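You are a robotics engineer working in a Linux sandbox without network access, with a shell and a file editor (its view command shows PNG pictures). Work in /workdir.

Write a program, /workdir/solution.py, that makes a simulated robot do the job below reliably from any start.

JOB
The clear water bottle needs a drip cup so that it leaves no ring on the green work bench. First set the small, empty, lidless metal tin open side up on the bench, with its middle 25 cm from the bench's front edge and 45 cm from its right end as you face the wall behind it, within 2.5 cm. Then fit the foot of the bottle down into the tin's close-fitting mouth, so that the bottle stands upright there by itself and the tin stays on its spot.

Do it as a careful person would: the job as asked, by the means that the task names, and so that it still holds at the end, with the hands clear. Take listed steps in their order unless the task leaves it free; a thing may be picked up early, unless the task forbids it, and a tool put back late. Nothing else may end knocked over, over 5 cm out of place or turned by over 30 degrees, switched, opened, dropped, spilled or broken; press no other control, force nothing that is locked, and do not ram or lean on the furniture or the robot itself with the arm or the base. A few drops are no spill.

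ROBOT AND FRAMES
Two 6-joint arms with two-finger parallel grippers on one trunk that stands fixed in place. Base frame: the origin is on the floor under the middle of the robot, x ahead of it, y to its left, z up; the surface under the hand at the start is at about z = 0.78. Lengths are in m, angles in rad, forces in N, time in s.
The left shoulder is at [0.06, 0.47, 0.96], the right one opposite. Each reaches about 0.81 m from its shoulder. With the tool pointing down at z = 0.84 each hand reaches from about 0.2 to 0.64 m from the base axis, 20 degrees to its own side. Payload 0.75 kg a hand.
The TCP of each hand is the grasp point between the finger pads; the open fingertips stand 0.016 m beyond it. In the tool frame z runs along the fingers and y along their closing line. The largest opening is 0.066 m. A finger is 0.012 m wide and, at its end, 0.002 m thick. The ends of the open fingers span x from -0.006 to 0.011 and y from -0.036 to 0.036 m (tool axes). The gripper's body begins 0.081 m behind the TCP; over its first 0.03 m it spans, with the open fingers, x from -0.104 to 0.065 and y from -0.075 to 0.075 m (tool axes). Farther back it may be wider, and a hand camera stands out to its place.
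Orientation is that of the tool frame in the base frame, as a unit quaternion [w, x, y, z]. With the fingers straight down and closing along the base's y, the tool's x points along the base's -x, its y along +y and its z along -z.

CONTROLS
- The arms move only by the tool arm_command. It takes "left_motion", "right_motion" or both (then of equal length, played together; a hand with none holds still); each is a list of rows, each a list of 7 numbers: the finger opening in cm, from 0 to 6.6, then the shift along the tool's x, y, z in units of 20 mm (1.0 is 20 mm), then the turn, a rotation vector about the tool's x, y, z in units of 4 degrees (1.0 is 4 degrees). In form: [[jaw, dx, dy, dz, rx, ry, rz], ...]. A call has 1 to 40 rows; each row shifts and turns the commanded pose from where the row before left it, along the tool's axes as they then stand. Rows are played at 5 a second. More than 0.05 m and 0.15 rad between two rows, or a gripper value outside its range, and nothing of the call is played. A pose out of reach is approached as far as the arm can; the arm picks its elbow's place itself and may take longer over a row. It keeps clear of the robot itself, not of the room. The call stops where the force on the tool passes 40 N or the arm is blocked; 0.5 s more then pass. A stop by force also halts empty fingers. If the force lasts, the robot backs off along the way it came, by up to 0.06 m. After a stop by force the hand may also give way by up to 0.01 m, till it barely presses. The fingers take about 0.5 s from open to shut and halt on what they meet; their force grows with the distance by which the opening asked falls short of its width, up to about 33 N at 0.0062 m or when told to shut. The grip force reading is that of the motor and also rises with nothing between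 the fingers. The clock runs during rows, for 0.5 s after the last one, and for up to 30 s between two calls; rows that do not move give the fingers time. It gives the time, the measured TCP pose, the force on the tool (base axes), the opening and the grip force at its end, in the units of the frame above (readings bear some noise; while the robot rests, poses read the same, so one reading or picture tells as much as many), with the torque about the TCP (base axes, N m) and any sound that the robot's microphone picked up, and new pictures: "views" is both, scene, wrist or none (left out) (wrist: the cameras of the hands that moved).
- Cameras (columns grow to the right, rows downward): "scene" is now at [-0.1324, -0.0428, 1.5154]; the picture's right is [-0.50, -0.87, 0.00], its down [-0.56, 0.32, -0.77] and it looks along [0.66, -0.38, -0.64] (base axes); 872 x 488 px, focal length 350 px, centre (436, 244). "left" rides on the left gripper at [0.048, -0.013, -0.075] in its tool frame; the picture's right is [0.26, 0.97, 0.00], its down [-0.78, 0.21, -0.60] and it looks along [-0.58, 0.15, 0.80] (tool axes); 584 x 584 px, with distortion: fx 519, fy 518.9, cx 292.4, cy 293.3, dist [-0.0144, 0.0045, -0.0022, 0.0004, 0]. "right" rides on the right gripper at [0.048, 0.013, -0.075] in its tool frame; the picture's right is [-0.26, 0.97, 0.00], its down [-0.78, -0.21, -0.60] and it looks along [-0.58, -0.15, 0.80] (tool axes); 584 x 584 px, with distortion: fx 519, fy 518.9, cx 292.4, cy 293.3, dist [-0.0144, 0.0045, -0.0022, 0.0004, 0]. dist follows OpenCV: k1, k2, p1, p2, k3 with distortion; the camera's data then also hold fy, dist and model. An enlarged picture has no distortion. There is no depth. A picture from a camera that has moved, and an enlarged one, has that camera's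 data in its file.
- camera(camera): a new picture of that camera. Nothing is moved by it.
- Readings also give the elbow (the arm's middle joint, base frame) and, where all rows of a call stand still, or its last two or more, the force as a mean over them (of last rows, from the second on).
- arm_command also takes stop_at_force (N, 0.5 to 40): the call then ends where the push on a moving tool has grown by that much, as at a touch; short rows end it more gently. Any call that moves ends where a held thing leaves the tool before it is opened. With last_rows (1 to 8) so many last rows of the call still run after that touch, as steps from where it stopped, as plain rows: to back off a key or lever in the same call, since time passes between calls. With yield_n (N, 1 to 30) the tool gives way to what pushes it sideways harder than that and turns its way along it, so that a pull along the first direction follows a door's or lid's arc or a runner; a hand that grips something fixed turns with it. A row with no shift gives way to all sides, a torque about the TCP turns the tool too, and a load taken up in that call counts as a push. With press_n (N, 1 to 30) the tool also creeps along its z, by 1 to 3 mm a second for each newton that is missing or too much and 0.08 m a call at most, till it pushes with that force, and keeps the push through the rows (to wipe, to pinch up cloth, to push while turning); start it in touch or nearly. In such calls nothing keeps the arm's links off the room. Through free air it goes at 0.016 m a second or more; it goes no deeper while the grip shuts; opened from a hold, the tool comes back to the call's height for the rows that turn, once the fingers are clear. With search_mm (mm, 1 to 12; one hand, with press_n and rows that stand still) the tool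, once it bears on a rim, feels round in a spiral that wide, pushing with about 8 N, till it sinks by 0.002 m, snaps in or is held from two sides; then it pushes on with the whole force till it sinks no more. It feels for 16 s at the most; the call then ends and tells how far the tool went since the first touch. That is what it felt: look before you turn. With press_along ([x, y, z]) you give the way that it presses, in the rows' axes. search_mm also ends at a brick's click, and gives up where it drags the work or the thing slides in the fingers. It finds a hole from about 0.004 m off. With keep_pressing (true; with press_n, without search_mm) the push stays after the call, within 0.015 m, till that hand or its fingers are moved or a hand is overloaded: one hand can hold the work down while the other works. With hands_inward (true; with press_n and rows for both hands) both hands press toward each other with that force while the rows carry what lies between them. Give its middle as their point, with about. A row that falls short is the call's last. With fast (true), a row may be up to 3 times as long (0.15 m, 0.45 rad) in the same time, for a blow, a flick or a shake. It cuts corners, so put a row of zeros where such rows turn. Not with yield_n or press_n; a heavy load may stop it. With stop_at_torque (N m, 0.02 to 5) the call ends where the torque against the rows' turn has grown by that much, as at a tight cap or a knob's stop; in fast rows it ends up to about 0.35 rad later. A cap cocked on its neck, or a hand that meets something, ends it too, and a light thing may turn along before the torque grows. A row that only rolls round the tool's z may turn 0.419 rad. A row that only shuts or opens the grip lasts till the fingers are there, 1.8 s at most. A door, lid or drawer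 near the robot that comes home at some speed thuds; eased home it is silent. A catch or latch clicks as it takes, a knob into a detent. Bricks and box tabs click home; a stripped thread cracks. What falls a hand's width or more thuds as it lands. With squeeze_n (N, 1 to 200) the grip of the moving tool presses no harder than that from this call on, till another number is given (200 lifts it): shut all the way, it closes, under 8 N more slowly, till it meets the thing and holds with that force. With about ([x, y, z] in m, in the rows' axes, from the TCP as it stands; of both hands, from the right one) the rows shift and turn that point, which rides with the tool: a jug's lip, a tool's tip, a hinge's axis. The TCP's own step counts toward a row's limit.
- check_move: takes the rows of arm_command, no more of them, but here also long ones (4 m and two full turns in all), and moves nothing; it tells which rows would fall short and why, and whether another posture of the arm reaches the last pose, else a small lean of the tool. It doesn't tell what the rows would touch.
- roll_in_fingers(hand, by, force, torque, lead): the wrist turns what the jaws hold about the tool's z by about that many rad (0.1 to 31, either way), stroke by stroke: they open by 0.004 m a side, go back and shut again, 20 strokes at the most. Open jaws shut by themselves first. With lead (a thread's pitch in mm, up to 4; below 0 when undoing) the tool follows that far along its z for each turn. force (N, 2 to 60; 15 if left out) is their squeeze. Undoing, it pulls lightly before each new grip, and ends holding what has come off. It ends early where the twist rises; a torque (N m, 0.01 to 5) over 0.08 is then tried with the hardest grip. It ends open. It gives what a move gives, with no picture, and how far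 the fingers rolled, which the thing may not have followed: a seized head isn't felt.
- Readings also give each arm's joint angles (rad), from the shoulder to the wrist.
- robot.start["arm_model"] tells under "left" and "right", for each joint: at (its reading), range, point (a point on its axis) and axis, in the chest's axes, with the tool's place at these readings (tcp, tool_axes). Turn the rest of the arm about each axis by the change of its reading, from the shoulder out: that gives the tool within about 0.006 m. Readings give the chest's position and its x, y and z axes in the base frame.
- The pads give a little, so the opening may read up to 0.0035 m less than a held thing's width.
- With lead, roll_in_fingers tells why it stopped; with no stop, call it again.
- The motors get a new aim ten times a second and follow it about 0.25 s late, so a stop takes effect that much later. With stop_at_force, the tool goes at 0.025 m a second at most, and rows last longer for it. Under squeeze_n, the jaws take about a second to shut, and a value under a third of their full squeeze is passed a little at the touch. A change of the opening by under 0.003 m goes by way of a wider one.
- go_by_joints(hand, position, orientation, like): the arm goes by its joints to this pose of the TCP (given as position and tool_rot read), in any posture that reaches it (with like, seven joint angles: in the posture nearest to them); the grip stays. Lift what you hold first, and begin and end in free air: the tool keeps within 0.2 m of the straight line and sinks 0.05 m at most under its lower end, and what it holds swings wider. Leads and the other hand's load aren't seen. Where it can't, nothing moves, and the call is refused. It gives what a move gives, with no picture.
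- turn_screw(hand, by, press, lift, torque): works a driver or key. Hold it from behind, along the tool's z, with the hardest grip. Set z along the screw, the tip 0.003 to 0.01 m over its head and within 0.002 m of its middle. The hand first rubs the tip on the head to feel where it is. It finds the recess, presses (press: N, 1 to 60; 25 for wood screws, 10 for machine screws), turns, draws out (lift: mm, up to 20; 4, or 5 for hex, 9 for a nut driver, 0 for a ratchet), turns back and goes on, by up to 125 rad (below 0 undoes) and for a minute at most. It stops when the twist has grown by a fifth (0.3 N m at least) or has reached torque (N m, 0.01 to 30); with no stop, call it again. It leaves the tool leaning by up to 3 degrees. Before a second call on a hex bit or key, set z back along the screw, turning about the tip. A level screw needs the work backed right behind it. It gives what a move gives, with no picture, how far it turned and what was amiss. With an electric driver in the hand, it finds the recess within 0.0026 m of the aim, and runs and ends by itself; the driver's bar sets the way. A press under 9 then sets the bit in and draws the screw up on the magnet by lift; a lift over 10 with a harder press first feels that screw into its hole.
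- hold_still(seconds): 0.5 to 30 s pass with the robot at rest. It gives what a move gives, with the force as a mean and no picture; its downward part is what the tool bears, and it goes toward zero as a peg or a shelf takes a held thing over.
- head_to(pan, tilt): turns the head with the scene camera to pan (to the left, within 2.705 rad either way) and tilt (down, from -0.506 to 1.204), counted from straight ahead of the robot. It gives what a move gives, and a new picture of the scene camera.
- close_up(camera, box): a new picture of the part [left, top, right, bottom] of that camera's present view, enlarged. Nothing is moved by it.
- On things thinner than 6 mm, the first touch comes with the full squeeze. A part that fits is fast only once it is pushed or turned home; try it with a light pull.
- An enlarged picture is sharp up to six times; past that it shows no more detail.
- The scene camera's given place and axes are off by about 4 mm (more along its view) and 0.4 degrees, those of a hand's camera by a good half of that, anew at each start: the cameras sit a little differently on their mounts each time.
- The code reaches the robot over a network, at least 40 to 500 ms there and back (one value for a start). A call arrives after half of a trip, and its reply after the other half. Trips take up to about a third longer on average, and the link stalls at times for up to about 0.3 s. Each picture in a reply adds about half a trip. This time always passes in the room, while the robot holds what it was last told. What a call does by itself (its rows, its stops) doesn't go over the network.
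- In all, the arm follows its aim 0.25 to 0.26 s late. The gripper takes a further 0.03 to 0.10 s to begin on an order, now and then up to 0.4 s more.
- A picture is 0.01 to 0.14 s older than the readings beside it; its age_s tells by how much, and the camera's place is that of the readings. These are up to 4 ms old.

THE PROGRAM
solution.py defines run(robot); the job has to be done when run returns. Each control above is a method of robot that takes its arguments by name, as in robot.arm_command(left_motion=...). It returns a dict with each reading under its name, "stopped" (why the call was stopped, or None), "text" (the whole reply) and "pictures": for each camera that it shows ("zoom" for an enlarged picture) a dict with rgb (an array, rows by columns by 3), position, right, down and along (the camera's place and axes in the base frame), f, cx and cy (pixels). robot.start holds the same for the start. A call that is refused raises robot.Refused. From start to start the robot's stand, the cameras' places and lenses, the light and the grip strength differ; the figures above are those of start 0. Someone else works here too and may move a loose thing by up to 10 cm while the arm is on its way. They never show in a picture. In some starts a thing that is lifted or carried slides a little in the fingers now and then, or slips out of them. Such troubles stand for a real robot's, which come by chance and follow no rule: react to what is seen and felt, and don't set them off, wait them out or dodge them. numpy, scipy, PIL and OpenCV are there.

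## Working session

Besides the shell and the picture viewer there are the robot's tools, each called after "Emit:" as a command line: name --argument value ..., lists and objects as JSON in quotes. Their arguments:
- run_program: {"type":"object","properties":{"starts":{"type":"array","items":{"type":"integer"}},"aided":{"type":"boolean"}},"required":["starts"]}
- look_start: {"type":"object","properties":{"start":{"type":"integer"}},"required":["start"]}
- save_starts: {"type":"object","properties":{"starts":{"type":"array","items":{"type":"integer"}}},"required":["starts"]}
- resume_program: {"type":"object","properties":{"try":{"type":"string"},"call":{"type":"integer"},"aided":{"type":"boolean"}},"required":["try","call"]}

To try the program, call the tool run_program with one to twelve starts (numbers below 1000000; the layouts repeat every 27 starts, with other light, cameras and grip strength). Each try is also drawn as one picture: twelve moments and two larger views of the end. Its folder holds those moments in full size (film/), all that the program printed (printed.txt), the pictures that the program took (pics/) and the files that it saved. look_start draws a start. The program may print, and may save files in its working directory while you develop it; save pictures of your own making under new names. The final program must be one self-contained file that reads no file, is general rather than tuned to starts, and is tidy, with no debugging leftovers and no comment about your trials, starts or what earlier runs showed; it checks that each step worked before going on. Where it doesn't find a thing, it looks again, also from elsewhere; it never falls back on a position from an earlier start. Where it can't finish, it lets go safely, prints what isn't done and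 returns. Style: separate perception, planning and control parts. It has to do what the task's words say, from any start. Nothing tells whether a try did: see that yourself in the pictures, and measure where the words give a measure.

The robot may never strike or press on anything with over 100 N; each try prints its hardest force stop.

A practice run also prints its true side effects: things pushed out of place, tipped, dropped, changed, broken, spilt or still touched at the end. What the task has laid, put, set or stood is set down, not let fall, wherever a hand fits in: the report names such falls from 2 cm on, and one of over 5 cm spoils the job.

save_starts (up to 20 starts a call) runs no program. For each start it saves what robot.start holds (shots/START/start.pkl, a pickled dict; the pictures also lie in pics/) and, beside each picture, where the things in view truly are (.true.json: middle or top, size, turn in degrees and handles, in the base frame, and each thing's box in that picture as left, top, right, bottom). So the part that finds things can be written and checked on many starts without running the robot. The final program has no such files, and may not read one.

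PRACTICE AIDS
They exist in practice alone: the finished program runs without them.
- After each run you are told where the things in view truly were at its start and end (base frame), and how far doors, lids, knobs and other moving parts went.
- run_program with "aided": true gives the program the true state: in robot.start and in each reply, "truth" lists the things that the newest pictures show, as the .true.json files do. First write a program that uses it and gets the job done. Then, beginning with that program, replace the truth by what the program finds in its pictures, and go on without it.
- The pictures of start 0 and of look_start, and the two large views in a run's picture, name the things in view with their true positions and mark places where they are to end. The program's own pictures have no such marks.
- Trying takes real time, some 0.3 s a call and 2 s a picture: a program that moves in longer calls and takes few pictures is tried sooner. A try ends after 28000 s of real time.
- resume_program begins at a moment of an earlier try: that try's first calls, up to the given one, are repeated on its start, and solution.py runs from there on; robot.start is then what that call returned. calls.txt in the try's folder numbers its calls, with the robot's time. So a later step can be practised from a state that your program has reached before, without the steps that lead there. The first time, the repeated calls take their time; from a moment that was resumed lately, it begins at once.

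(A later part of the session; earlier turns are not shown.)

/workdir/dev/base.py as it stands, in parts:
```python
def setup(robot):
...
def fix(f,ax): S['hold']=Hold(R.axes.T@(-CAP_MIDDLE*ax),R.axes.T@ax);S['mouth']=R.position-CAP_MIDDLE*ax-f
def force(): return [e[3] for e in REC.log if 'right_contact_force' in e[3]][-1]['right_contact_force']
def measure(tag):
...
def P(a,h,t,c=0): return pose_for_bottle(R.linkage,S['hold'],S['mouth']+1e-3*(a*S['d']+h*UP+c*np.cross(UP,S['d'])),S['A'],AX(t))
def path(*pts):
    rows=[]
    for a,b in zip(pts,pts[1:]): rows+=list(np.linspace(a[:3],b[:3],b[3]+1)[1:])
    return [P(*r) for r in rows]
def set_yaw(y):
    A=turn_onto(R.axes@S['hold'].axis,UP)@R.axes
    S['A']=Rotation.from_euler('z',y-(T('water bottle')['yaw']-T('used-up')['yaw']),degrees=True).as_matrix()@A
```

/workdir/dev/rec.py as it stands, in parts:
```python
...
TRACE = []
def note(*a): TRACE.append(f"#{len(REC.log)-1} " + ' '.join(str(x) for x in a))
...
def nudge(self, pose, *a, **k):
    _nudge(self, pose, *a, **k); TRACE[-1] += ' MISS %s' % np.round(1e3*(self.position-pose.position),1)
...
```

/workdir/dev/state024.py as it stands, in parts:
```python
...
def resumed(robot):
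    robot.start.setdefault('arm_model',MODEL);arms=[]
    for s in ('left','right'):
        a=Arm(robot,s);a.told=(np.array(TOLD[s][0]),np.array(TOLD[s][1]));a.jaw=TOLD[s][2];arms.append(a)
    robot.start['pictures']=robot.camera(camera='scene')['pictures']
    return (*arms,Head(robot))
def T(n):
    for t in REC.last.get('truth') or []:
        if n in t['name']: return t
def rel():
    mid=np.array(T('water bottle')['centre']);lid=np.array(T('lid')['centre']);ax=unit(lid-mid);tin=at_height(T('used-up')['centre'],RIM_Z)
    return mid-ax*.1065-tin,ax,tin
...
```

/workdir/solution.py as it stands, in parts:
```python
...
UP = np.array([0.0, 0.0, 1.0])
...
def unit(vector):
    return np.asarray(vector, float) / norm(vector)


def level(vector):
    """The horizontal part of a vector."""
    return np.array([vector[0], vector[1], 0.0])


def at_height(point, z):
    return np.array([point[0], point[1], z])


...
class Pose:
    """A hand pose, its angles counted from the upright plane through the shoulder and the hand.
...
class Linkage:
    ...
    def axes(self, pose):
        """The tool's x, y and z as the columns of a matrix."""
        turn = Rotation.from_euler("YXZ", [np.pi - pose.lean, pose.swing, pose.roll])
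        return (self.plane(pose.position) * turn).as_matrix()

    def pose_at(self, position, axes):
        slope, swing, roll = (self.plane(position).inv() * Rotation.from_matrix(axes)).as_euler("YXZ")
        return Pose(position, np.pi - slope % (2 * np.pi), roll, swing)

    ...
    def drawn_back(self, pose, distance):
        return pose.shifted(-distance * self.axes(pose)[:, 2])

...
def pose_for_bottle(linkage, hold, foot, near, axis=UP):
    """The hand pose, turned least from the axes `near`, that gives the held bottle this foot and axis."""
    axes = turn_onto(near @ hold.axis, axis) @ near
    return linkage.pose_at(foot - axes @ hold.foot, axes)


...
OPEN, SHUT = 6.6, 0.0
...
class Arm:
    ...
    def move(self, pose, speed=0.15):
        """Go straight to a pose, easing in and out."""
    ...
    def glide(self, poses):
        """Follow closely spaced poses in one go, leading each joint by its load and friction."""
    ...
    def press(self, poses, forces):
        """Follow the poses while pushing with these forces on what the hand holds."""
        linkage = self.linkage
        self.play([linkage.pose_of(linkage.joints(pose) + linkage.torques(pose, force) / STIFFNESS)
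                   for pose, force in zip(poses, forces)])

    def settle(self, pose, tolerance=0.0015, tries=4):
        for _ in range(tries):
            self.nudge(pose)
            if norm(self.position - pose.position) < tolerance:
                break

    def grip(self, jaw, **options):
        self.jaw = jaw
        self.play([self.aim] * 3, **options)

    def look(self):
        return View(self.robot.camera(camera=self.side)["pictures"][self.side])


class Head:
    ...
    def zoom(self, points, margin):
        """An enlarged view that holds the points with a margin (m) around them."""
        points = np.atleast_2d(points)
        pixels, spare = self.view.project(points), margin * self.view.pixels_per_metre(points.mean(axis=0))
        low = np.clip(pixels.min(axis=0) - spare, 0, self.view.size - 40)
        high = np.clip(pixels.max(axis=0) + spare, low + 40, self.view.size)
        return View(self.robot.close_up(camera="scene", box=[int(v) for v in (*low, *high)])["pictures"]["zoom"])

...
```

Emit:
resume_program --try "runs/024_start0" --call 138 --aided true

```text
start 0: the program crashed; ended at 310 s after 69 calls; force stops 0; side effects: bottle is still touched; bottle/cap is still touched; picture: runs/025_start0/film.png
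truly, at the start (base frame, m): used-up polish tin middle [0.45, 0.08, 0.789], turned -90.0 degrees; green work bench top [0.49, 0.32, 0.78], turned -90.0 degrees; water bottle middle [0.53, -0.2, 0.886], turned -90.0 degrees; lid middle [0.53, -0.2, 0.99], turned -90.0 degrees; sole brush middle [0.55, -0.38, 0.797], turned -70.0 degrees; right bench drawer middle [0.406, -0.187, 0.662], slid to 0.0 (shut 0.0, open 0.33); right small cupboard door middle [0.774, -0.119, 1.002], turned to 0.0 degrees (shut 0.0, open 112.0)
truly, at the end (base frame, m): used-up polish tin middle [0.468, -0.079, 0.789], turned -100.0 degrees; water bottle middle [0.482, -0.143, 1.057], turned -108.0 degrees; lid middle [0.46, -0.147, 1.158], turned -108.0 degrees; right small cupboard door middle [0.774, -0.119, 1.002], turned to 0.0 degrees (shut 0.0, open 112.0); sole brush middle [0.55, -0.38, 0.797], turned -70.0 degrees; right bench drawer middle [0.406, -0.187, 0.662], slid to 0.0 (shut 0.0, open 0.33); left small cupboard door middle [0.774, 0.159, 1.002], turned to 0.0 degrees (shut 0.0, open 112.0); steel water bowl middle [0.73, -0.405, 0.813], turned -90.0 degrees
truly, parts that move: right bench drawer slides from 0 (shut) to 330 (open) mm: 0 at the start, 0 to 0 on the way, 0 at the end; right small cupboard door turns from 0 (shut) to 112 (open) degrees: 0 at the start, 0 to 0 on the way, 0 at the end; middle bench drawer slides from 0 (shut) to 330 (open) mm: 0 at the start, 0 to 0 on the way, 0 at the end; left small cupboard door turns from 0 (shut) to 112 (open) degrees: 0 at the start, 0 to 0 on the way, 0 at the end
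Traceback (most recent call last):
  File "solution.py", line 755, in run
    try: _run(REC)
         ~~~~^^^^^
  File "solution.py", line 712, in run
    pinch(y)
    ~~~~~^^^
  File "solution.py", line 706, in pinch
    L.grip(OPEN);TRACE.pop()
    ~~~~~~^^^^^^
  File "solution.py", line 648, in grip
    self.play([self.aim] * 3, **options)
    ~~~~~~~~~^^^^^^^^^^^^^^^^^^^^^^^^^^^
  File "solution.py", line 742, in play
    try: _play(self, poses, **o)
         ~~~~~^^^^^^^^^^^^^^^^^^
  File "solution.py", line 597, in play
    raise Setback(f"the {self.side} arm stopped: {trouble}")
<run_path>.Setback: the left arm stopped: out of reach
```

```bash
cd /workdir; dev/tr 025 | cut -c1-220; ls runs/025*/pics
```

```text
#3 224.8 l N [0.4369 -0.1103 0.9717] dq [4 105 -163 54 -7 5] lead [3 10 -6 1 -2 -6] open 0.0658 0.1 F [-11.2, 14.4, 2.6] MISS [0.2 -0.4 0.2]
#5 226.3 l N [0.4481 -0.1262 0.9697] dq [2 61 -115 55 2 -1] lead [1 7 -7 4 -4 -7] open 0.0658 0.0 F [-10.9, 15.7, 4.2] MISS [0.6 0.5 -1.8]
#6 227.5 l N [0.4472 -0.1268 0.9675] dq [-4 0 0 11 -7 -9] lead [-1 -14 -6 -5 3 -1] open 0.0658 0.1 F [-3.4, 4.9, -3.7] MISS [-0.3 -0.1 -4. ]
#7 228.7 l N [0.4475 -0.1273 0.9697] dq [0 0 -4 -4 0 4] lead [5 -17 -3 -11 9 4] open 0.0658 0.1 F [-4.3, 5.6, -2.7] MISS [-0. -0.6 -1.8]
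#8 229.9 l N [0.4471 -0.1274 0.9716] dq [3 -1 1 -8 14 6] lead [3 -19 10 -8 0 0] open 0.0658 0.1 F [7.4, -12.7, -1.7] MISS [-0.4 -0.7 0.1]
#10 231.4 l N [0.456 -0.1412 0.975 ] dq [-2 49 -106 53 -8 0] lead [0 12 -8 0 -3 -6] open 0.0658 0.1 F [-10.7, 17.7, 2.3] MISS [-0.8 -0.2 3.5]
#11 232.5 l N [0.4564 -0.1422 0.9701] dq [0 10 -7 3 1 -12] lead [0 6 -1 3 -5 2] open 0.0658 0.1 F [-8.3, 14.5, 4.6] MISS [-0.4 -1.2 -1.4]
#12 233.7 l N [0.4564 -0.1408 0.9658] dq [-2 0 8 2 -12 10] lead [2 -25 7 3 4 1] open 0.0658 0.2 F [8.6, -13.8, -4.2] MISS [-0.4 0.2 -5.7]
#13 234.9 l N [0.4563 -0.1416 0.9661] dq [3 0 -4 8 13 1] lead [3 -31 -6 -5 1 -5] open 0.0658 0.0 F [-2.7, 2.0, -5.9] MISS [-0.5 -0.6 -5.4]
#18 0 [(0.063, 3.9), (0.0602, 32.6)] top edge h 20.9 axis in hand [2.3 12.9] yaw -80.0 1 closing dir 33.0 0.0272
#23 4 [(0.0624, 6.8), (0.0599, 32.3)] top edge h 22.0 axis in hand [2.4 13.2] yaw -77.0 2 closing dir 33.2 0.0272
#28 8 [(0.0619, 5.6), (0.0594, 32.7)] top edge h 25.2 axis in hand [3.4 13. ] yaw -73.0 2 closing dir 33.4 0.0272
#33 12 [(0.0627, 6.5), (0.0602, 31.8)] top edge h 18.5 axis in hand [2.7 12.9] yaw -70.0 3 closing dir 33.5 0.0272
#38 -4 [(0.065, 7.3), (0.0624, 32.0)] top edge h 24.8 axis in hand [3.6 13.7] yaw -85.0 5 closing dir 34.2 0.0272
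#43 -8 [(0.063, 6.7), (0.0608, 31.5)] top edge h 10.9 axis in hand [5.3 11.9] yaw -89.0 7 closing dir 34.5 0.0272
#48 -12 [(0.0647, 5.1), (0.0619, 31.8)] top edge h 18.6 axis in hand [3.2 13.5] yaw -93.0 9 closing dir 34.5 0.0272
#53 -16 [(0.0652, 7.4), (0.063, 31.9)] top edge h 22.3 axis in hand [4.6 13.7] yaw -96.0 10 closing dir 35.2 0.0272
#58 -20 [(0.0652, 7.4), (0.063, 31.9)] top edge h 34.5 axis in hand [6.4 15.4] yaw -100.0 12 closing dir 35.4 0.0272
#63 -24 [(0.0655, 8.4), (0.0633, 32.3)] top edge h 33.2 axis in hand [6.2 15.6] yaw -104.0 12 closing dir 35.6 0.0272
#68 -28 [(0.0661, 7.8), (0.0636, 31.5)] top edge h 30.0 axis in hand [6.3 17.8] yaw -108.0 12 closing dir 35.7 0.0272
#69 310.0 l pinch/grip [0.4883 -0.1297 0.9764] dq [-1 0 0 1 -1 -3] lead [21 24 5 10 3 -22] open 0.0661 0.1 F [-0.3, 0.5, -0.7] left hand out of reach, approached as far as the arm can: row 1 (row 1: the arm can't take th
170_zoom.json
170_zoom.png
171_scene.json
171_scene.png
172_zoom.json
172_zoom.png
174_left.json
174_left.png
179_left.json
179_left.png
185_left.json
185_left.png
```

```bash
cd /workdir; cat > dev/x8.py <<'E'

def run(robot):
    L,R,H=resumed(robot);H.zoom(np.array([.47,-.15,1.0]),.2)
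    R.leads=np.array([[-3,-39,-16,-12,-2,-3],[3,2,3,0,2,3]])*1e-3
    f,ax,t=rel();foot=f+t
    def at(h,back): return L.linkage.drawn_back(Pose(foot+(h-.006)*UP-.002*L.axes[:,1],1.57),back)
    def pinch(tag):
        o=[]
        for sq in (12,200):
            L.grip(0,squeeze_n=sq);TRACE.pop();o.append((L.opening,REC.last['left_grasp_force']))
        f,ax,t=rel();d=L.axes.T@(f+t+.01*ax-L.position);c=np.degrees(np.arctan2(L.axes[1,1],L.axes[0,1]))
        note(tag,o,'top edge h',round(1e3*(L.position[2]+.006-(f+t)[2]),1),'axis in hand',np.round(1e3*d,1)[1:],'rel',round(c-T('water bottle')['yaw'],1),T('water bottle')['tilt'],R.opening)
        L.grip(OPEN);TRACE.pop()
    L.settle(at(.026,.05),.001);L.nudge(at(.026,.03));L.nudge(at(.026,.015));L.nudge(at(.026,.003));L.look()
    a=R.aim;A=R.told[1];cap=np.array(T('lid')['centre']);pivot=at_height(cap+a.position-R.position,a.position[2])
    def turned(y,dz=0):
        M=Rotation.from_euler('z',y,degrees=True).as_matrix();return R.linkage.pose_at(pivot+M@(a.position-pivot)+dz*UP,M@A)
    for y in range(15,-31,-3):
        R.move(turned(y));TRACE.pop();pinch(y)
    R.move(turned(0))
    for dz in range(20,100,3):
        R.move(turned(0,dz*1e-3));TRACE.pop();pinch('up %d'%dz)
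        if L.position[2]+.006<(rel()[0]+rel()[2])[2]-.003: break
E
cat src/*.py dev/state024.py dev/x8.py dev/rec.py > solution.py; python3 -c "import solution"
```

```text
(no output)
```

Emit:
resume_program --try "runs/024_start0" --call 138 --aided true

```text
start 0: the program crashed; ended at 342 s after 90 calls; force stops 0; side effects: bottle is still touched; bottle/cap is still touched; picture: runs/026_start0/film.png
truly, at the start (base frame, m): used-up polish tin middle [0.45, 0.08, 0.789], turned -90.0 degrees; green work bench top [0.49, 0.32, 0.78], turned -90.0 degrees; water bottle middle [0.53, -0.2, 0.886], turned -90.0 degrees; lid middle [0.53, -0.2, 0.99], turned -90.0 degrees; sole brush middle [0.55, -0.38, 0.797], turned -70.0 degrees; right bench drawer middle [0.406, -0.187, 0.662], slid to 0.0 (shut 0.0, open 0.33); right small cupboard door middle [0.774, -0.119, 1.002], turned to 0.0 degrees (shut 0.0, open 112.0)
truly, at the end (base frame, m): used-up polish tin middle [0.468, -0.079, 0.789], turned -100.0 degrees; water bottle middle [0.466, -0.152, 1.085], turned -82.0 degrees; lid middle [0.465, -0.15, 1.189], turned -82.0 degrees; sole brush middle [0.55, -0.38, 0.797], turned -70.0 degrees; right bench drawer middle [0.406, -0.187, 0.662], slid to 0.0 (shut 0.0, open 0.33); right small cupboard door middle [0.774, -0.119, 1.002], turned to 0.0 degrees (shut 0.0, open 112.0); steel water bowl middle [0.73, -0.405, 0.813], turned -90.0 degrees; left small cupboard door middle [0.774, 0.159, 1.002], turned to 0.0 degrees (shut 0.0, open 112.0)
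truly, parts that move: right bench drawer slides from 0 (shut) to 330 (open) mm: 0 at the start, 0 to 0 on the way, 0 at the end; right small cupboard door turns from 0 (shut) to 112 (open) degrees: 0 at the start, 0 to 0 on the way, 0 at the end; left small cupboard door turns from 0 (shut) to 112 (open) degrees: 0 at the start, 0 to 0 on the way, 0 at the end
Traceback (most recent call last):
  File "solution.py", line 758, in run
    try: _run(REC)
         ~~~~^^^^^
  File "solution.py", line 716, in run
    R.move(turned(0,dz*1e-3));TRACE.pop();pinch('up %d'%dz)
                                          ~~~~~^^^^^^^^^^^^
  File "solution.py", line 704, in pinch
    L.grip(0,squeeze_n=sq);TRACE.pop();o.append((L.opening,REC.last['left_grasp_force']))
    ~~~~~~^^^^^^^^^^^^^^^^
  File "solution.py", line 648, in grip
    self.play([self.aim] * 3, **options)
    ~~~~~~~~~^^^^^^^^^^^^^^^^^^^^^^^^^^^
  File "solution.py", line 745, in play
    try: _play(self, poses, **o)
         ~~~~~^^^^^^^^^^^^^^^^^^
  File "solution.py", line 597, in play
    raise Setback(f"the {self.side} arm stopped: {trouble}")
<run_path>.Setback: the left arm stopped: stopped in row 3 (left hand): the held thing left the tool; the commanded pose is now the measured one
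```

```bash
cd /workdir; dev/tr 026 | cut -c1-220; ls runs/026*/pics
```

```text
#3 224.8 l N [0.4336 -0.1117 0.9757] dq [-2 95 -161 64 -7 3] lead [-1 13 -10 1 -2 -3] open 0.0658 0.1 F [-9.8, 15.4, 2.4] MISS [-1.6 -0.6 0.1]
#4 226.0 l N [0.4364 -0.1114 0.974 ] dq [3 6 -7 4 -2 0] lead [2 9 -5 -9 0 -5] open 0.0658 0.1 F [-9.1, 14.3, 4.0] MISS [1.2 -0.3 -1.6]
#5 227.2 l N [0.4354 -0.1103 0.972 ] dq [-1 -1 9 -4 -2 -6] lead [3 -13 4 -11 6 0] open 0.0658 0.1 F [6.9, -12.2, -2.0] MISS [0.2 0.8 -3.6]
#6 228.4 l N [0.4343 -0.1124 0.9752] dq [1 1 -7 -6 14 9] lead [2 -17 -2 -8 -3 -2] open 0.0658 0.1 F [-5.0, 6.4, -1.4] MISS [-0.9 -1.3 -0.4]
#7 229.9 l N [0.4469 -0.1263 0.9726] dq [0 56 -109 62 -14 -3] lead [2 9 -8 1 1 -4] open 0.0658 0.1 F [-10.2, 14.3, 2.3] MISS [0.8 1.6 -2.9]
#8 231.3 l N [0.4551 -0.1393 0.9755] dq [0 46 -99 49 1 -2] lead [2 11 -11 0 5 -3] open 0.0658 0.3 F [-11.4, 16.3, 4.0] MISS [0.9 1.2 -0. ]
#9 232.4 l N [0.46 -0.1523 0.9751] dq [-3 49 -94 42 2 3] lead [-1 6 -4 -1 6 -3] open 0.0658 0.1 F [-11.1, 20.3, 2.6] MISS [-0.7 -1.7 -0.4]
#13 15 [(0.0613, 9.7), (0.0594, 32.5)] top edge h 27.6 axis in hand [2.2 4.8] rel 98.3 2 0.0272
#17 12 [(0.0608, 9.4), (0.0588, 32.2)] top edge h 27.5 axis in hand [3. 4.7] rel 101.3 2 0.0272
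#21 9 [(0.0605, 10.2), (0.0585, 32.7)] top edge h 31.0 axis in hand [2.2 4.3] rel 104.6 2 0.0272
#25 6 [(0.0605, 9.9), (0.0585, 31.9)] top edge h 31.0 axis in hand [2.4 4.6] rel 107.2 2 0.0272
#29 3 [(0.0608, 9.7), (0.0588, 33.0)] top edge h 31.7 axis in hand [2.6 3.6] rel 110.3 3 0.0272
#33 0 [(0.0613, 9.1), (0.0591, 32.4)] top edge h 30.9 axis in hand [2.8 3.5] rel 113.2 3 0.0272
#37 -3 [(0.0613, 9.6), (0.0591, 32.2)] top edge h 29.5 axis in hand [3. 2.4] rel 116.2 2 0.0272
#41 -6 [(0.0599, 9.4), (0.058, 32.0)] top edge h 28.7 axis in hand [2.7 -0.5] rel 119.2 2 0.0272
#45 -9 [(0.0602, 9.7), (0.0582, 32.5)] top edge h 26.7 axis in hand [3.7 -0.2] rel 122.2 2 0.0272
#49 -12 [(0.0596, 9.7), (0.0577, 32.6)] top edge h 24.8 axis in hand [3.2 -1.7] rel 124.2 1 0.0272
#53 -15 [(0.0594, 10.3), (0.0574, 32.9)] top edge h 21.8 axis in hand [3.8 -2.7] rel 128.2 1 0.0272
#57 -18 [(0.0596, 9.2), (0.0577, 32.4)] top edge h 20.1 axis in hand [2.4 -5.2] rel 131.3 0 0.0272
#61 -21 [(0.0605, 9.3), (0.0582, 31.7)] top edge h 19.5 axis in hand [3.6 -3.8] rel 133.3 1 0.0272
#65 -24 [(0.0594, 9.7), (0.0574, 32.6)] top edge h 19.2 axis in hand [2.6 -6.5] rel 136.2 0 0.0272
#69 -27 [(0.0591, 9.7), (0.0571, 32.4)] top edge h 20.3 axis in hand [3.1 -6.5] rel 139.2 1 0.0272
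#73 -30 [(0.0591, 9.7), (0.0571, 32.5)] top edge h 19.0 axis in hand [3.5 -8.1] rel 143.2 1 0.0272
#75 321.2 r run/move [0.4686 -0.1489 1.1371] dq [-199 -57 106 -158 -528 -521] lead [1 -24 -16 -3 4 -2] open 0.0272 32.7 F [10.4, 9.8, 1.0] 
#78 up 20 [(0.0608, 9.8), (0.0588, 31.9)] top edge h 14.1 axis in hand [3.4 -0.5] rel 114.1 2 0.0272
#82 up 23 [(0.0608, 9.8), (0.0588, 32.4)] top edge h 9.4 axis in hand [2.8 -0.5] rel 114.3 2 0.0272
#86 up 26 [(0.0608, 10.1), (0.0588, 32.0)] top edge h 4.7 axis in hand [2.5 0.4] rel 114.2 2 0.0272
#90 341.7 l pinch/grip [0.4602 -0.1535 0.9626] dq [2 5 1 9 -3 -3] lead [-1 -13 3 -10 1 3] open 0.0 25.8 F [2.5, -5.4, -2.6] stopped in row 3 (left hand): the held thing left the tool; the commanded pose is now the measur
171_zoom.json
171_zoom.png
172_scene.json
172_scene.png
173_zoom.json
173_zoom.png
181_left.json
181_left.png
```

```bash
cd /workdir; cat dev/x5.py; dev/tr 021 | cut -c1-200; dev/tr 018 | cut -c1-200 | tail -30
```

```text
def run(robot):
    L,R,H=resumed(robot)
    def show(tag):
        t=T('used-up');y=L.axes[:,1];note(tag,'open',L.opening,REC.last['left_grasp_force'],t['centre'],'yaw',t['yaw'],'tilt',t['tilt'],'hand',np.degrees(np.arctan2(y[1],y[0])).round(1))
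    L.look();g=L.pose;A=L.axes;c=np.array([.449,.0775,g.position[2]])
    for k in range(14):
        L.grip(SHUT,squeeze_n=3);L.grip(SHUT);TRACE.pop();TRACE.pop();show('soft')
        if k%4==0: robot.close_up(camera='left',box=[250,160,360,300])
        if k<3:
            L.grip(SHUT,squeeze_n=200);TRACE.pop();show('   hard')
            if k==0: robot.close_up(camera='left',box=[250,160,360,300])
        Z=Rotation.from_euler('z',4,degrees=True).as_matrix()
        L.nudge(L.linkage.pose_at(c+Z@(g.position-c)+.001*UP,Z@A));L.grip(1.2);L.nudge(g);del TRACE[-3:];show('      free')
#2 begin TRUE foot-tin [-1. -1. 1.5] axis [-0.019 0.01 ] tin [0.469, -0.077, 0.789] 0 [0.799, 1.014]
#3 78.7 l run/move [0.4057 0.0105 0.8548] dq [-101 23 173 -615 -5 -287] lead [-2 9 8 -11 4 0] open 0.0658 0.1 F [2.4, -1.9, 5.1] 
#5 Rim(centre=([0.4668, -0.0801, 0.7969]), axis=([-0.0254, -0.0199, 0.9995]), seen=(0.8444))
#6 Rim(centre=([0.4601, -0.0782, 0.7941]), axis=([0.0004, -0. , 1. ]), seen=(0.6666))
#6 hard open 0.0036 3.8 [0.45, 0.078, 0.79] yaw -92.0 tilt 1 hand 45.7
#10 free open 0.0115 0.0 [0.447, 0.078, 0.789] yaw -88.0 tilt 0 hand 45.4
#12 soft open 0.0042 5.4 [0.451, 0.078, 0.79] yaw -83.0 tilt 2 hand 45.8
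#13 hard open 0.0034 33.1 [0.451, 0.078, 0.79] yaw -84.0 tilt 2 hand 45.8
#16 free open 0.0123 0.3 [0.45, 0.08, 0.789] yaw -80.0 tilt 0 hand 45.9
#18 soft open 0.0042 5.2 [0.45, 0.08, 0.79] yaw -82.0 tilt 2 hand 46.0
#19 hard open 0.0034 33.4 [0.449, 0.08, 0.79] yaw -82.0 tilt 2 hand 46.0
#22 free open 0.0126 0.1 [0.449, 0.078, 0.789] yaw -79.0 tilt 0 hand 45.8
#24 soft open 0.0042 5.6 [0.452, 0.079, 0.791] yaw -79.0 tilt 2 hand 45.7
#27 free open 0.0123 0.5 [0.449, 0.077, 0.789] yaw -75.0 tilt 0 hand 45.5
#29 soft open 0.0042 4.1 [0.45, 0.08, 0.791] yaw -79.0 tilt 2 hand 45.4
#33 free open 0.0123 0.2 [0.449, 0.077, 0.789] yaw -75.0 tilt 0 hand 45.9
#35 soft open 0.0039 6.1 [0.452, 0.079, 0.791] yaw -76.0 tilt 3 hand 45.7
#38 free open 0.0118 0.4 [0.448, 0.077, 0.789] yaw -72.0 tilt 0 hand 45.7
#40 soft open 0.0039 5.2 [0.452, 0.08, 0.791] yaw -75.0 tilt 3 hand 46.0
#43 free open 0.0123 0.7 [0.453, 0.08, 0.789] yaw -72.0 tilt 0 hand 45.9
#45 soft open 0.0039 4.8 [0.453, 0.08, 0.791] yaw -74.0 tilt 3 hand 45.6
#48 free open 0.012 0.4 [0.449, 0.077, 0.789] yaw -73.0 tilt 0 hand 45.6
#50 soft open 0.0036 12.0 [0.451, 0.08, 0.791] yaw -75.0 tilt 2 hand 45.7
#54 free open 0.0118 0.2 [0.45, 0.078, 0.789] yaw -72.0 tilt 0 hand 45.8
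#56 soft open 0.0039 4.2 [0.452, 0.081, 0.791] yaw -73.0 tilt 4 hand 45.9
#59 free open 0.0115 0.1 [0.449, 0.079, 0.789] yaw -70.0 tilt 0 hand 45.8
#61 soft open 0.0034 5.3 [0.452, 0.08, 0.793] yaw -71.0 tilt 6 hand 46.0
#64 free open 0.0126 0.7 [0.448, 0.081, 0.789] yaw -68.0 tilt 0 hand 45.4
#66 soft open 0.0031 5.9 [0.451, 0.082, 0.791] yaw -69.0 tilt 3 hand 45.8
#69 free open 0.012 0.0 [0.451, 0.08, 0.789] yaw -66.0 tilt 0 hand 45.9
#71 soft open 0.0031 4.2 [0.451, 0.08, 0.791] yaw -68.0 tilt 3 hand 45.9
#75 free open 0.0123 0.4 [0.449, 0.08, 0.789] yaw -65.0 tilt 0 hand 45.9
#77 soft open 0.0031 5.1 [0.451, 0.081, 0.79] yaw -68.0 tilt 1 hand 45.5
#80 free open 0.0123 0.1 [0.452, 0.079, 0.789] yaw -65.0 tilt 0 hand 45.5
```

```bash
cd /workdir; cat >> dev/base.py <<'E'
def quick(tag):
    B=np.array([S['d'],np.cross(UP,S['d']),UP]);f,ax,tin=rel();k=R.position+R.axes@S['hold'].foot-S['mouth']
    note(tag,'| true',np.round(1e3*B@f,1),'tilt',np.degrees(B@ax)[:2].round(1),'kin',np.round(1e3*B@k,1),'tin',np.round(1e3*B@(tin-tin0))[:2],T('used-up')['tilt'],'yaw',T('used-up')['yaw'],T('water bottle')['yaw']-T('used-up')['yaw'],R.opening,force());return f,ax
def here():
    B=np.array([S['d'],np.cross(UP,S['d']),UP]);return 1e3*B@(R.position+R.axes@S['hold'].foot-S['mouth'])
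def Q(t,u,yaw=0,a=0,c=0,h=-4):
    e=np.cross(UP,S['d']);ax=unit(UP+np.radians(t)*S['d']+np.radians(u)*e)
    return pose_for_bottle(R.linkage,S['hold'],S['mouth']+1e-3*(a*S['d']+h*UP+c*e),Rotation.from_euler('z',yaw,degrees=True).as_matrix()@S['A'],ax),ax
def push(rows):
    q=[Q(*r[1:]) for r in rows];R.press([p for p,a in q],[-r[0]*a for r,(p,a) in zip(rows,q)]);TRACE.pop()
E
cat > dev/x6.py <<'E'

def run(robot):
    setup(robot)
    for yaw,d in ((18,-side),(18,side),(0,-side),(0,side)):
        S['d']=d;note('=== yaw',yaw,d);t=6
        fix(*measure('up'));set_yaw(yaw)
        R.nudge(P(-3,16,t));fix(*measure('tilted'));set_yaw(yaw)
        for w in ((-2,10),(-2,6),(-2,3),(-2,0.5)):
            R.nudge(P(*w,t));TRACE.pop();fix(*measure(str(w)))
        for k in range(4):
            if here()[2]<-1.3: break
            R.nudge(P(-2,-2,t));TRACE.pop()
        h=here()[2];R.glide(path((-2,h,t),(3,h,t,10)));TRACE.pop();fix(*measure('dragged'))
        S['mouth']=S['mouth']+level(R.position+R.axes@S['hold'].foot-S['mouth'])
        R.glide(path((0,h,t),(1,-9,t,10)));TRACE.pop();measure('down')
        push(np.linspace((0,t,0),(15,t,0),8));measure('pressed')
        push(np.linspace((15,t,0),(15,0,0),12));measure('upright')
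        push(np.linspace((15,0,0),(15,-4,0),8));quick('over')
        push([(15,-4*np.cos(a),4*np.sin(a)) for a in np.linspace(0,2*np.pi,38)]);quick('wobble')
        push(np.linspace((15,-4,0),(15,0,0),8))
        push([(15,0,0,12*np.sin(a)) for a in np.linspace(0,2*np.pi,38)]);f,ax=measure('twisted')
        push(np.linspace((15,0,0),(0,0,0),5))
        if f[2]<-.009: note('SEATED');break
        R.glide(path((0,-4,0),(0,20,0,12)));quick('lifted')
        if T('used-up')['centre'][2]>.795: note('STUCK');break
E
cat src/*.py dev/state006.py dev/base.py dev/x6.py dev/rec.py > solution.py; python3 -c "import solution"
```

```text
(no output)
```

Emit:
resume_program --try "runs/006_start0" --call 80 --aided true

```text
start 0: the program ran to its end; ended at 176 s after 82 calls; force stops 0; side effects: bottle is still touched; bottle/cap is still touched; picture: runs/027_start0/film.png
truly, at the start (base frame, m): used-up polish tin middle [0.45, 0.08, 0.789], turned -90.0 degrees; green work bench top [0.49, 0.32, 0.78], turned -90.0 degrees; water bottle middle [0.53, -0.2, 0.886], turned -90.0 degrees; lid middle [0.53, -0.2, 0.99], turned -90.0 degrees; sole brush middle [0.55, -0.38, 0.797], turned -70.0 degrees; right bench drawer middle [0.406, -0.187, 0.662], slid to 0.0 (shut 0.0, open 0.33); right small cupboard door middle [0.774, -0.119, 1.002], turned to 0.0 degrees (shut 0.0, open 112.0)
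truly, at the end (base frame, m): used-up polish tin middle [0.47, -0.077, 0.816], turned -104.0 degrees; water bottle middle [0.47, -0.077, 0.924], turned -85.0 degrees; lid middle [0.47, -0.077, 1.028], turned -86.0 degrees; right bench drawer middle [0.406, -0.187, 0.662], slid to 0.0 (shut 0.0, open 0.33); right small cupboard door middle [0.774, -0.119, 1.002], turned to 0.0 degrees (shut 0.0, open 112.0); middle bench drawer middle [0.406, 0.32, 0.662], slid to 0.0 (shut 0.0, open 0.33); sole brush middle [0.55, -0.38, 0.797], turned -70.0 degrees; left small cupboard door middle [0.774, 0.159, 1.002], turned to 0.0 degrees (shut 0.0, open 112.0)
truly, parts that move: right bench drawer slides from 0 (shut) to 330 (open) mm: 0 at the start, 0 to 0 on the way, 0 at the end; right small cupboard door turns from 0 (shut) to 112 (open) degrees: 0 at the start, 0 to 0 on the way, 0 at the end; middle bench drawer slides from 0 (shut) to 330 (open) mm: 0 at the start, 0 to 0 on the way, 0 at the end; left small cupboard door turns from 0 (shut) to 112 (open) degrees: 0 at the start, 0 to 0 on the way, 0 at the end
```

```bash
cd /workdir; dev/tr 027 | cut -c1-230
```

```text
#2 begin TRUE foot-tin [-1. -1. 1.5] axis [-0.019 0.01 ] tin [0.469, -0.077, 0.789] 0 [0.799, 1.014]
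#3 78.7 l setup/move [0.4057 0.0102 0.8548] dq [-99 23 174 -618 2 -286] lead [-4 9 7 -8 -3 -2] open 0.0658 0.1 F [1.4, -2.7, 5.1] 
#4 80.8 r N [0.4712 -0.0817 1.0211] dq [-13 -14 -72 94 -23 6] lead [-6 -40 -12 -4 -4 2] open 0.0277 32.9 F [0.4, 1.7, -13.9] MISS [-0.5 1.2 0.3]
#6 === yaw 18 [0.693 -0.721 -0. ]
#8 up | h 26.5 vis [0.1 1.9] tilt [-0.6 -0.6] kin [-1.1 0.1 25.3] tin [0. 0.] 0 [0.78, 0.798] yaw -102.0 28.0 0.0277 [0.4, 1.7, -13.9] [0.6 0.9 0.7]
#9 83.6 r N [0.4874 -0.0973 1.0123] dq [-25 17 -3 0 42 188] lead [-5 4 -10 -4 -6 -1] open 0.0277 33.4 F [-3.8, -2.5, -1.5] MISS [1.8 -0.9 2.8]
#11 tilted | h 19.2 vis [-0.5 2.2] tilt [5.7 -0.7] kin [-0.3 2. 18.8] tin [0. 0.] 0 [0.78, 0.798] yaw -102.0 18.0 0.0277 [-3.8, -2.5, -1.5] [0.6 0.7 0.8]
#14 (-2, 10) | h 8.3 vis [-1.8 -0.4] tilt [5.9 -0.1] kin [-2.2 -0.9 8.6] tin [0. 0.] 0 [0.78, 0.798] yaw -102.0 18.0 0.0277 [1.2, 1.4, 2.2] [0.6 0.6 0.7]
#17 (-2, 6) | h 5.3 vis [-0.6 0.7] tilt [6. -0.2] kin [-1.3 0.5 5.3] tin [0. 0.] 0 [0.78, 0.798] yaw -102.0 18.0 0.0277 [0.3, 1.8, 2.2] [0.6 0.6 0.8]
#20 (-2, 3) | h 1.4 vis [-2.7 -1.6] tilt [6.4 0.4] kin [-3.3 -2.1 1.8] tin [0. 0.] 0 [0.78, 0.798] yaw -102.0 17.0 0.0274 [-6.6, -7.2, -4.4] [0.6 0.6 0.7]
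#23 (-2, 0.5) | h 1.1 vis [-0.8 0.6] tilt [5.5 -0.1] kin [-0.5 0. 0.6] tin [0. 0.] 0 [0.78, 0.798] yaw -102.0 18.0 0.0274 [0.1, -0.4, 1.7] [0.6 0.6 0.7]
#27 dragged | h -2.7 vis [-1. 0.3] tilt [6.2 0.1] kin [2. -0.5 -2.5] tin [4. -1.] 0 [0.78, 0.799] yaw -102.0 18.0 0.0274 [-12.5, -9.4, -5.2] [0.6 0.5 0.7]
#30 down | h -3.6 vis [-1.1 0.1] tilt [6.7 -0.1] kin [1. 4.4 -3.2] tin [4. 1.] 1 [0.779, 0.8] yaw -102.0 18.0 0.0274 [4.5, 3.3, 7.5] [0.6 0.4 0.7]
#33 pressed | h -3.5 vis [-1. 0.4] tilt [6.5 -1. ] kin [0.7 -1.5 -4.2] tin [3. 1.] 0 [0.779, 0.798] yaw -102.0 17.0 0.0274 [11.1, 5.4, 22.5] [0.6 0.5 0.7]
#36 upright | h -4.5 vis [-1.6 0.6] tilt [1.4 -0.8] kin [4.2 -1.9 -3.9] tin [2. 1.] 1 [0.779, 0.799] yaw -102.0 18.0 0.0274 [4.2, 0.0, 17.3] [0.6 0.4 0.7]
#37 over | true [-0.6 0.8 -2.4] tilt [-1.9 -1.2] kin [8.2 -2.6 -1.5] tin [1. 1.] 2 yaw -101.0 17.0 0.0274 [0.0, -6.9, 16.6]
#38 wobble | true [-0.6 -0.7 -3.4] tilt [-2.7 -1.2] kin [5.5 -5.4 -2.3] tin [1. 1.] 2 yaw -103.0 19.0 0.0274 [-5.8, -10.0, 15.5]
#42 twisted | h -4.5 vis [0.2 0.7] tilt [-0.5 -0.4] kin [3.5 -3.1 -5.3] tin [2. -1.] 0 [0.779, 0.798] yaw -103.0 19.0 0.0274 [6.5, 8.6, 22.2] [0.6 0.4 0.7]
#44 128.7 r run/glide [0.4756 -0.0862 1.0152] dq [-4 -27 -46 67 -8 21] lead [-3 -38 -13 1 -3 -5] open 0.0274 32.9 F [0.7, 0.4, -13.0] 
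#44 lifted | true [-3. 2.8 21.5] tilt [1.6 -0.7] kin [-0.3 0.5 20.6] tin [1. -1.] 0 yaw -103.0 18.0 0.0274 [0.7, 0.4, -13.0]
#44 === yaw 18 [-0.693 0.721 0. ]
#46 up | h 21.6 vis [2.2 -3.1] tilt [-1.3 0.9] kin [0.3 -0.5 20.6] tin [-1. 1.] 0 [0.78, 0.798] yaw -103.0 18.0 0.0274 [0.7, 0.4, -13.0] [0.6 0.8 0.7]
#47 131.1 r N [0.4609 -0.0724 1.0102] dq [87 18 -4 4 147 -20] lead [3 7 -14 -4 1 -7] open 0.0274 33.0 F [-6.9, -11.7, -5.3] MISS [-0.2 -1.3 1.6]
#49 tilted | h 16.8 vis [2.8 0.6] tilt [4.9 0.2] kin [-1.7 0.9 17.4] tin [-1. 1.] 0 [0.78, 0.798] yaw -103.0 18.0 0.0274 [-6.9, -11.7, -5.3] [0.6 0.6 0.7]
#52 (-2, 10) | h 8.0 vis [-1.8 2.3] tilt [5.6 -0.6] kin [-3.8 1.5 8.6] tin [-1. 1.] 0 [0.78, 0.798] yaw -103.0 18.0 0.0274 [1.7, 1.1, 2.1] [0.6 0.6 0.6]
#55 (-2, 6) | h 6.0 vis [-0.7 0.1] tilt [5.9 -0.2] kin [-1.5 0. 6. ] tin [-1. 1.] 0 [0.78, 0.798] yaw -103.0 18.0 0.0274 [1.5, 0.8, 2.2] [0.6 0.6 0.7]
#58 (-2, 3) | h 3.1 vis [-1. -0.6] tilt [6.2 0.1] kin [-1.4 -0.9 3.2] tin [-1. 1.] 0 [0.78, 0.798] yaw -103.0 18.0 0.0274 [1.0, 0.8, 4.0] [0.6 0.5 0.7]
#61 (-2, 0.5) | h -1.0 vis [-1.3 -0.5] tilt [5.8 0.2] kin [-2. -0.8 -1.4] tin [-1. 1.] 0 [0.78, 0.798] yaw -103.0 19.0 0.0272 [-3.0, -1.3, -2.5] [0.6 0.4 0.7]
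#65 dragged | h -2.0 vis [-1. -0.5] tilt [6. 0.] kin [3. -0.7 -1.8] tin [4. 0.] 1 [0.78, 0.799] yaw -103.0 18.0 0.0272 [-7.1, -12.5, -1.7] [0.6 0.3 0.7]
#68 down | h -2.9 vis [-1.7 -0.7] tilt [6.4 0.4] kin [0.3 -2.7 -3.1] tin [5. -1.] 0 [0.78, 0.799] yaw -103.0 18.0 0.0272 [0.1, -0.6, 6.4] [0.6 0.3 0.7]
#71 pressed | h -4.8 vis [-1.9 -0.6] tilt [6.5 1.2] kin [-0.1 3. -4.7] tin [5. -2.] 1 [0.779, 0.799] yaw -103.0 19.0 0.0274 [1.9, 6.6, 19.1] [0.6 0.3 0.6]
#74 upright | h -3.4 vis [-0.7 -0.9] tilt [3. 1.8] kin [2.4 4.9 -4.2] tin [2. -2.] 4 [0.778, 0.804] yaw -102.0 19.0 0.0274 [0.2, 7.3, 21.0] [0.3 0.2 0.7]
#75 over | true [-0.6 0.6 -1.4] tilt [-2. 1.1] kin [4.2 4.7 -2.8] tin [0. -3.] 7 yaw -102.0 18.0 0.0274 [-1.2, 2.9, 20.5]
#76 wobble | true [0.1 -0. -5.4] tilt [-2.4 0.7] kin [3. 4.2 -6.5] tin [-2. -2.] 3 yaw -103.0 19.0 0.0272 [8.8, 10.8, 22.4]
#80 twisted | h -7.5 vis [-0.5 -0.5] tilt [1. -0.6] kin [-2.1 6.5 -8.6] tin [-2. 5.] 1 [0.779, 0.799] yaw -104.0 19.0 0.0272 [5.2, 8.5, 20.0] [0.5 0.2 0.7]
#82 176.4 r run/glide [0.4747 -0.0837 1.0123] dq [-1 -24 -50 62 -4 9] lead [1 -41 -13 2 0 -5] open 0.0272 33.3 F [1.6, 0.5, -13.5] 
#82 lifted | true [0. 0. 19.5] tilt [0. 0.] kin [0.8 0.3 17.7] tin [-1. -1.] 1 yaw -104.0 19.0 0.0272 [1.6, 0.5, -13.5]
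#82 STUCK
```

```bash
cd /workdir; cat > dev/x6.py <<'E'

def run(robot):
    setup(robot)
    for yaw,d in ((27,side),(18,-side),(0,side)):
        S['d']=d;note('=== yaw',yaw,d);t=7;F=18
        fix(*measure('up'));set_yaw(yaw)
        R.nudge(P(-3,16,t));fix(*measure('tilted'));set_yaw(yaw)
        for w in ((-2,9),(-2,4),(-2,0.5)):
            R.nudge(P(*w,t));TRACE.pop();fix(*measure(str(w)))
        for k in range(4):
            if here()[2]<-1.3: break
            R.nudge(P(-2,-2,t));TRACE.pop()
        h=here()[2];R.glide(path((-2,h,t),(3,h,t,8)));TRACE.pop();fix(*measure('dragged'))
        S['mouth']=S['mouth']+level(R.position+R.axes@S['hold'].foot-S['mouth'])
        push(np.linspace((-3,t,0),(F,t,0),8));quick('pressed')
        for amp in (4,6):
            push([(F,t,amp*np.sin(a)) for a in np.linspace(0,4*np.pi,33)]);quick('rock %d'%amp)
        for c0,c1 in ((t,4),(4,0),(0,0),(0,0)):
            push([(F,c+4.5*np.sin(a),4.5*np.cos(a)) for a,c in zip(np.linspace(0,4*np.pi,36),np.linspace(c0,c1,36))]);f,ax=quick('circle %d'%c1)
        push([(F,r*np.sin(a),r*np.cos(a)) for a,r in zip(np.linspace(0,4*np.pi,36),np.linspace(4.5,0,36))]);f,ax=measure('spiral')
        push(np.linspace((F,0,0),(0,0,0),5))
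        if f[2]<-.007: note('SEATED');break
        R.glide(path((0,-4,0),(0,20,0,12)));quick('lifted')
        if T('used-up')['centre'][2]>.795: note('STUCK');break
E
cat src/*.py dev/state006.py dev/base.py dev/x6.py dev/rec.py > solution.py; python3 -c "import solution"
```

```text
(no output)
```

Emit:
resume_program --try "runs/006_start0" --call 80 --aided true

```text
start 0: the program ran to its end; ended at 151 s after 36 calls; force stops 0; side effects: bottle is still touched; bottle/cap is still touched; picture: runs/028_start0/film.png
truly, at the start (base frame, m): used-up polish tin middle [0.45, 0.08, 0.789], turned -90.0 degrees; green work bench top [0.49, 0.32, 0.78], turned -90.0 degrees; water bottle middle [0.53, -0.2, 0.886], turned -90.0 degrees; lid middle [0.53, -0.2, 0.99], turned -90.0 degrees; sole brush middle [0.55, -0.38, 0.797], turned -70.0 degrees; right bench drawer middle [0.406, -0.187, 0.662], slid to 0.0 (shut 0.0, open 0.33); right small cupboard door middle [0.774, -0.119, 1.002], turned to 0.0 degrees (shut 0.0, open 112.0)
truly, at the end (base frame, m): used-up polish tin middle [0.504, -0.046, 0.789], turned -111.0 degrees; water bottle middle [0.485, -0.065, 0.896], turned -78.0 degrees; lid middle [0.463, -0.087, 0.995], turned -78.0 degrees; right bench drawer middle [0.406, -0.187, 0.662], slid to 0.0 (shut 0.0, open 0.33); right small cupboard door middle [0.774, -0.119, 1.002], turned to 0.0 degrees (shut 0.0, open 112.0); middle bench drawer middle [0.406, 0.32, 0.662], slid to 0.0 (shut 0.0, open 0.33); sole brush middle [0.55, -0.38, 0.797], turned -70.0 degrees; left small cupboard door middle [0.774, 0.159, 1.002], turned to 0.0 degrees (shut 0.0, open 112.0)
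truly, parts that move: right bench drawer slides from 0 (shut) to 330 (open) mm: 0 at the start, 0 to 0 on the way, 0 at the end; right small cupboard door turns from 0 (shut) to 112 (open) degrees: 0 at the start, 0 to 0 on the way, 0 at the end; middle bench drawer slides from 0 (shut) to 330 (open) mm: 0 at the start, 0 to 0 on the way, 0 at the end; left small cupboard door turns from 0 (shut) to 112 (open) degrees: 0 at the start, 0 to 0 on the way, 0 at the end
```

```bash
cd /workdir; dev/tr 028 | cut -c1-230
```

```text
#2 begin TRUE foot-tin [-1. -1. 1.5] axis [-0.019 0.01 ] tin [0.469, -0.077, 0.789] 0 [0.799, 1.014]
#3 78.7 l setup/move [0.4057 0.0102 0.8548] dq [-99 23 174 -618 2 -286] lead [-4 9 7 -8 -3 -2] open 0.0658 0.1 F [1.4, -2.7, 5.1] 
#4 80.8 r N [0.4712 -0.0817 1.0211] dq [-13 -14 -72 94 -23 6] lead [-6 -40 -12 -4 -4 2] open 0.0277 32.9 F [0.4, 1.7, -13.9] MISS [-0.5 1.2 0.3]
#6 === yaw 27 [-0.693 0.721 0. ]
#8 up | h 26.5 vis [-0.1 -1.9] tilt [0.6 0.6] kin [1.1 -0.1 25.3] tin [0. 0.] 0 [0.78, 0.798] yaw -102.0 28.0 0.0277 [0.4, 1.7, -13.9] [0.6 0.9 0.7]
#9 83.8 r N [0.456 -0.0665 1.0082] dq [95 18 18 -26 162 -6] lead [-1 3 -4 -4 -4 -8] open 0.0277 33.4 F [-2.7, -4.1, -2.1] MISS [-1.3 0.4 -0.9]
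#11 tilted | h 14.1 vis [3.8 0.2] tilt [6.2 0. ] kin [-1.8 0.1 15.1] tin [0. 0.] 0 [0.78, 0.798] yaw -102.0 27.0 0.0277 [-2.7, -4.1, -2.1] [0.6 0.6 0.7]
#14 (-2, 9) | h 10.2 vis [-0.7 1.3] tilt [6.8 -0.4] kin [-1.9 1.1 10.2] tin [0. 0.] 0 [0.78, 0.798] yaw -102.0 27.0 0.0274 [0.5, 1.7, 2.2] [0.6 0.6 0.6]
#17 (-2, 4) | h 2.1 vis [-0.5 -0.2] tilt [6.6 -0.1] kin [-1.6 -0.7 2.7] tin [0. 0.] 0 [0.78, 0.798] yaw -102.0 27.0 0.0274 [0.5, 2.3, 2.0] [0.6 0.6 0.7]
#20 (-2, 0.5) | h 2.3 vis [-2.6 -0.3] tilt [7.2 0.2] kin [-3.2 0.3 1.2] tin [0. 0.] 0 [0.78, 0.798] yaw -102.0 27.0 0.0274 [1.8, -0.2, 1.8] [0.6 0.6 0.7]
#25 dragged | h 0.3 vis [-0.5 -2. ] tilt [7.4 0.4] kin [1.5 -1. 0.4] tin [2. 1.] 0 [0.78, 0.799] yaw -101.0 27.0 0.0274 [-8.1, -11.8, -4.1] [0.6 0.4 0.7]
#26 pressed | true [-1.7 -1.5 -2.7] tilt [7. 0.9] kin [-0.2 3.2 -2.6] tin [4. -1.] 3 yaw -101.0 27.0 0.0274 [1.6, 4.4, 23.0]
#27 rock 4 | true [-2.6 -0.9 -3.6] tilt [7. 2.5] kin [-1.7 4.7 -4.8] tin [3. -7.] 3 yaw -101.0 26.0 0.0274 [5.3, 8.3, 26.3]
#28 rock 6 | true [-0.4 -1.7 -5.3] tilt [7.4 4.5] kin [0.6 7. -7.9] tin [1. -12.] 2 yaw -101.0 24.0 0.0272 [4.3, 9.2, 24.9]
#29 circle 4 | true [-0.2 -3.4 -6.9] tilt [4.5 11.8] kin [-4.9 8.1 -12.4] tin [-0. -18.] 1 yaw -103.0 25.0 0.0269 [4.6, 7.1, 17.8]
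#30 circle 0 | true [-0.7 -2.8 -3.9] tilt [0.5 12.5] kin [-1.5 6. -11.1] tin [-2. -22.] 2 yaw -103.0 24.0 0.0272 [7.0, 6.9, 22.3]
#31 circle 0 | true [-0.6 -4.5 -7. ] tilt [-0.3 16.5] kin [-2.4 11.9 -17.4] tin [-2. -29.] 0 yaw -108.0 28.0 0.0263 [6.7, 5.1, 18.2]
#32 circle 0 | true [1.6 -5.1 -6.6] tilt [-1.9 18.7] kin [1.3 11.8 -18.5] tin [-1. -37.] 1 yaw -109.0 29.0 0.0263 [7.7, 4.0, 17.3]
#35 spiral | h -7.8 vis [-0.7 -2.7] tilt [0.2 16.4] kin [-1.8 12. -17.2] tin [-1. -45.] 0 [0.779, 0.798] yaw -110.0 33.0 0.0263 [-1.5, -3.0, 11.9] [0.3 0.2 0.8]
#36 SEATED
```

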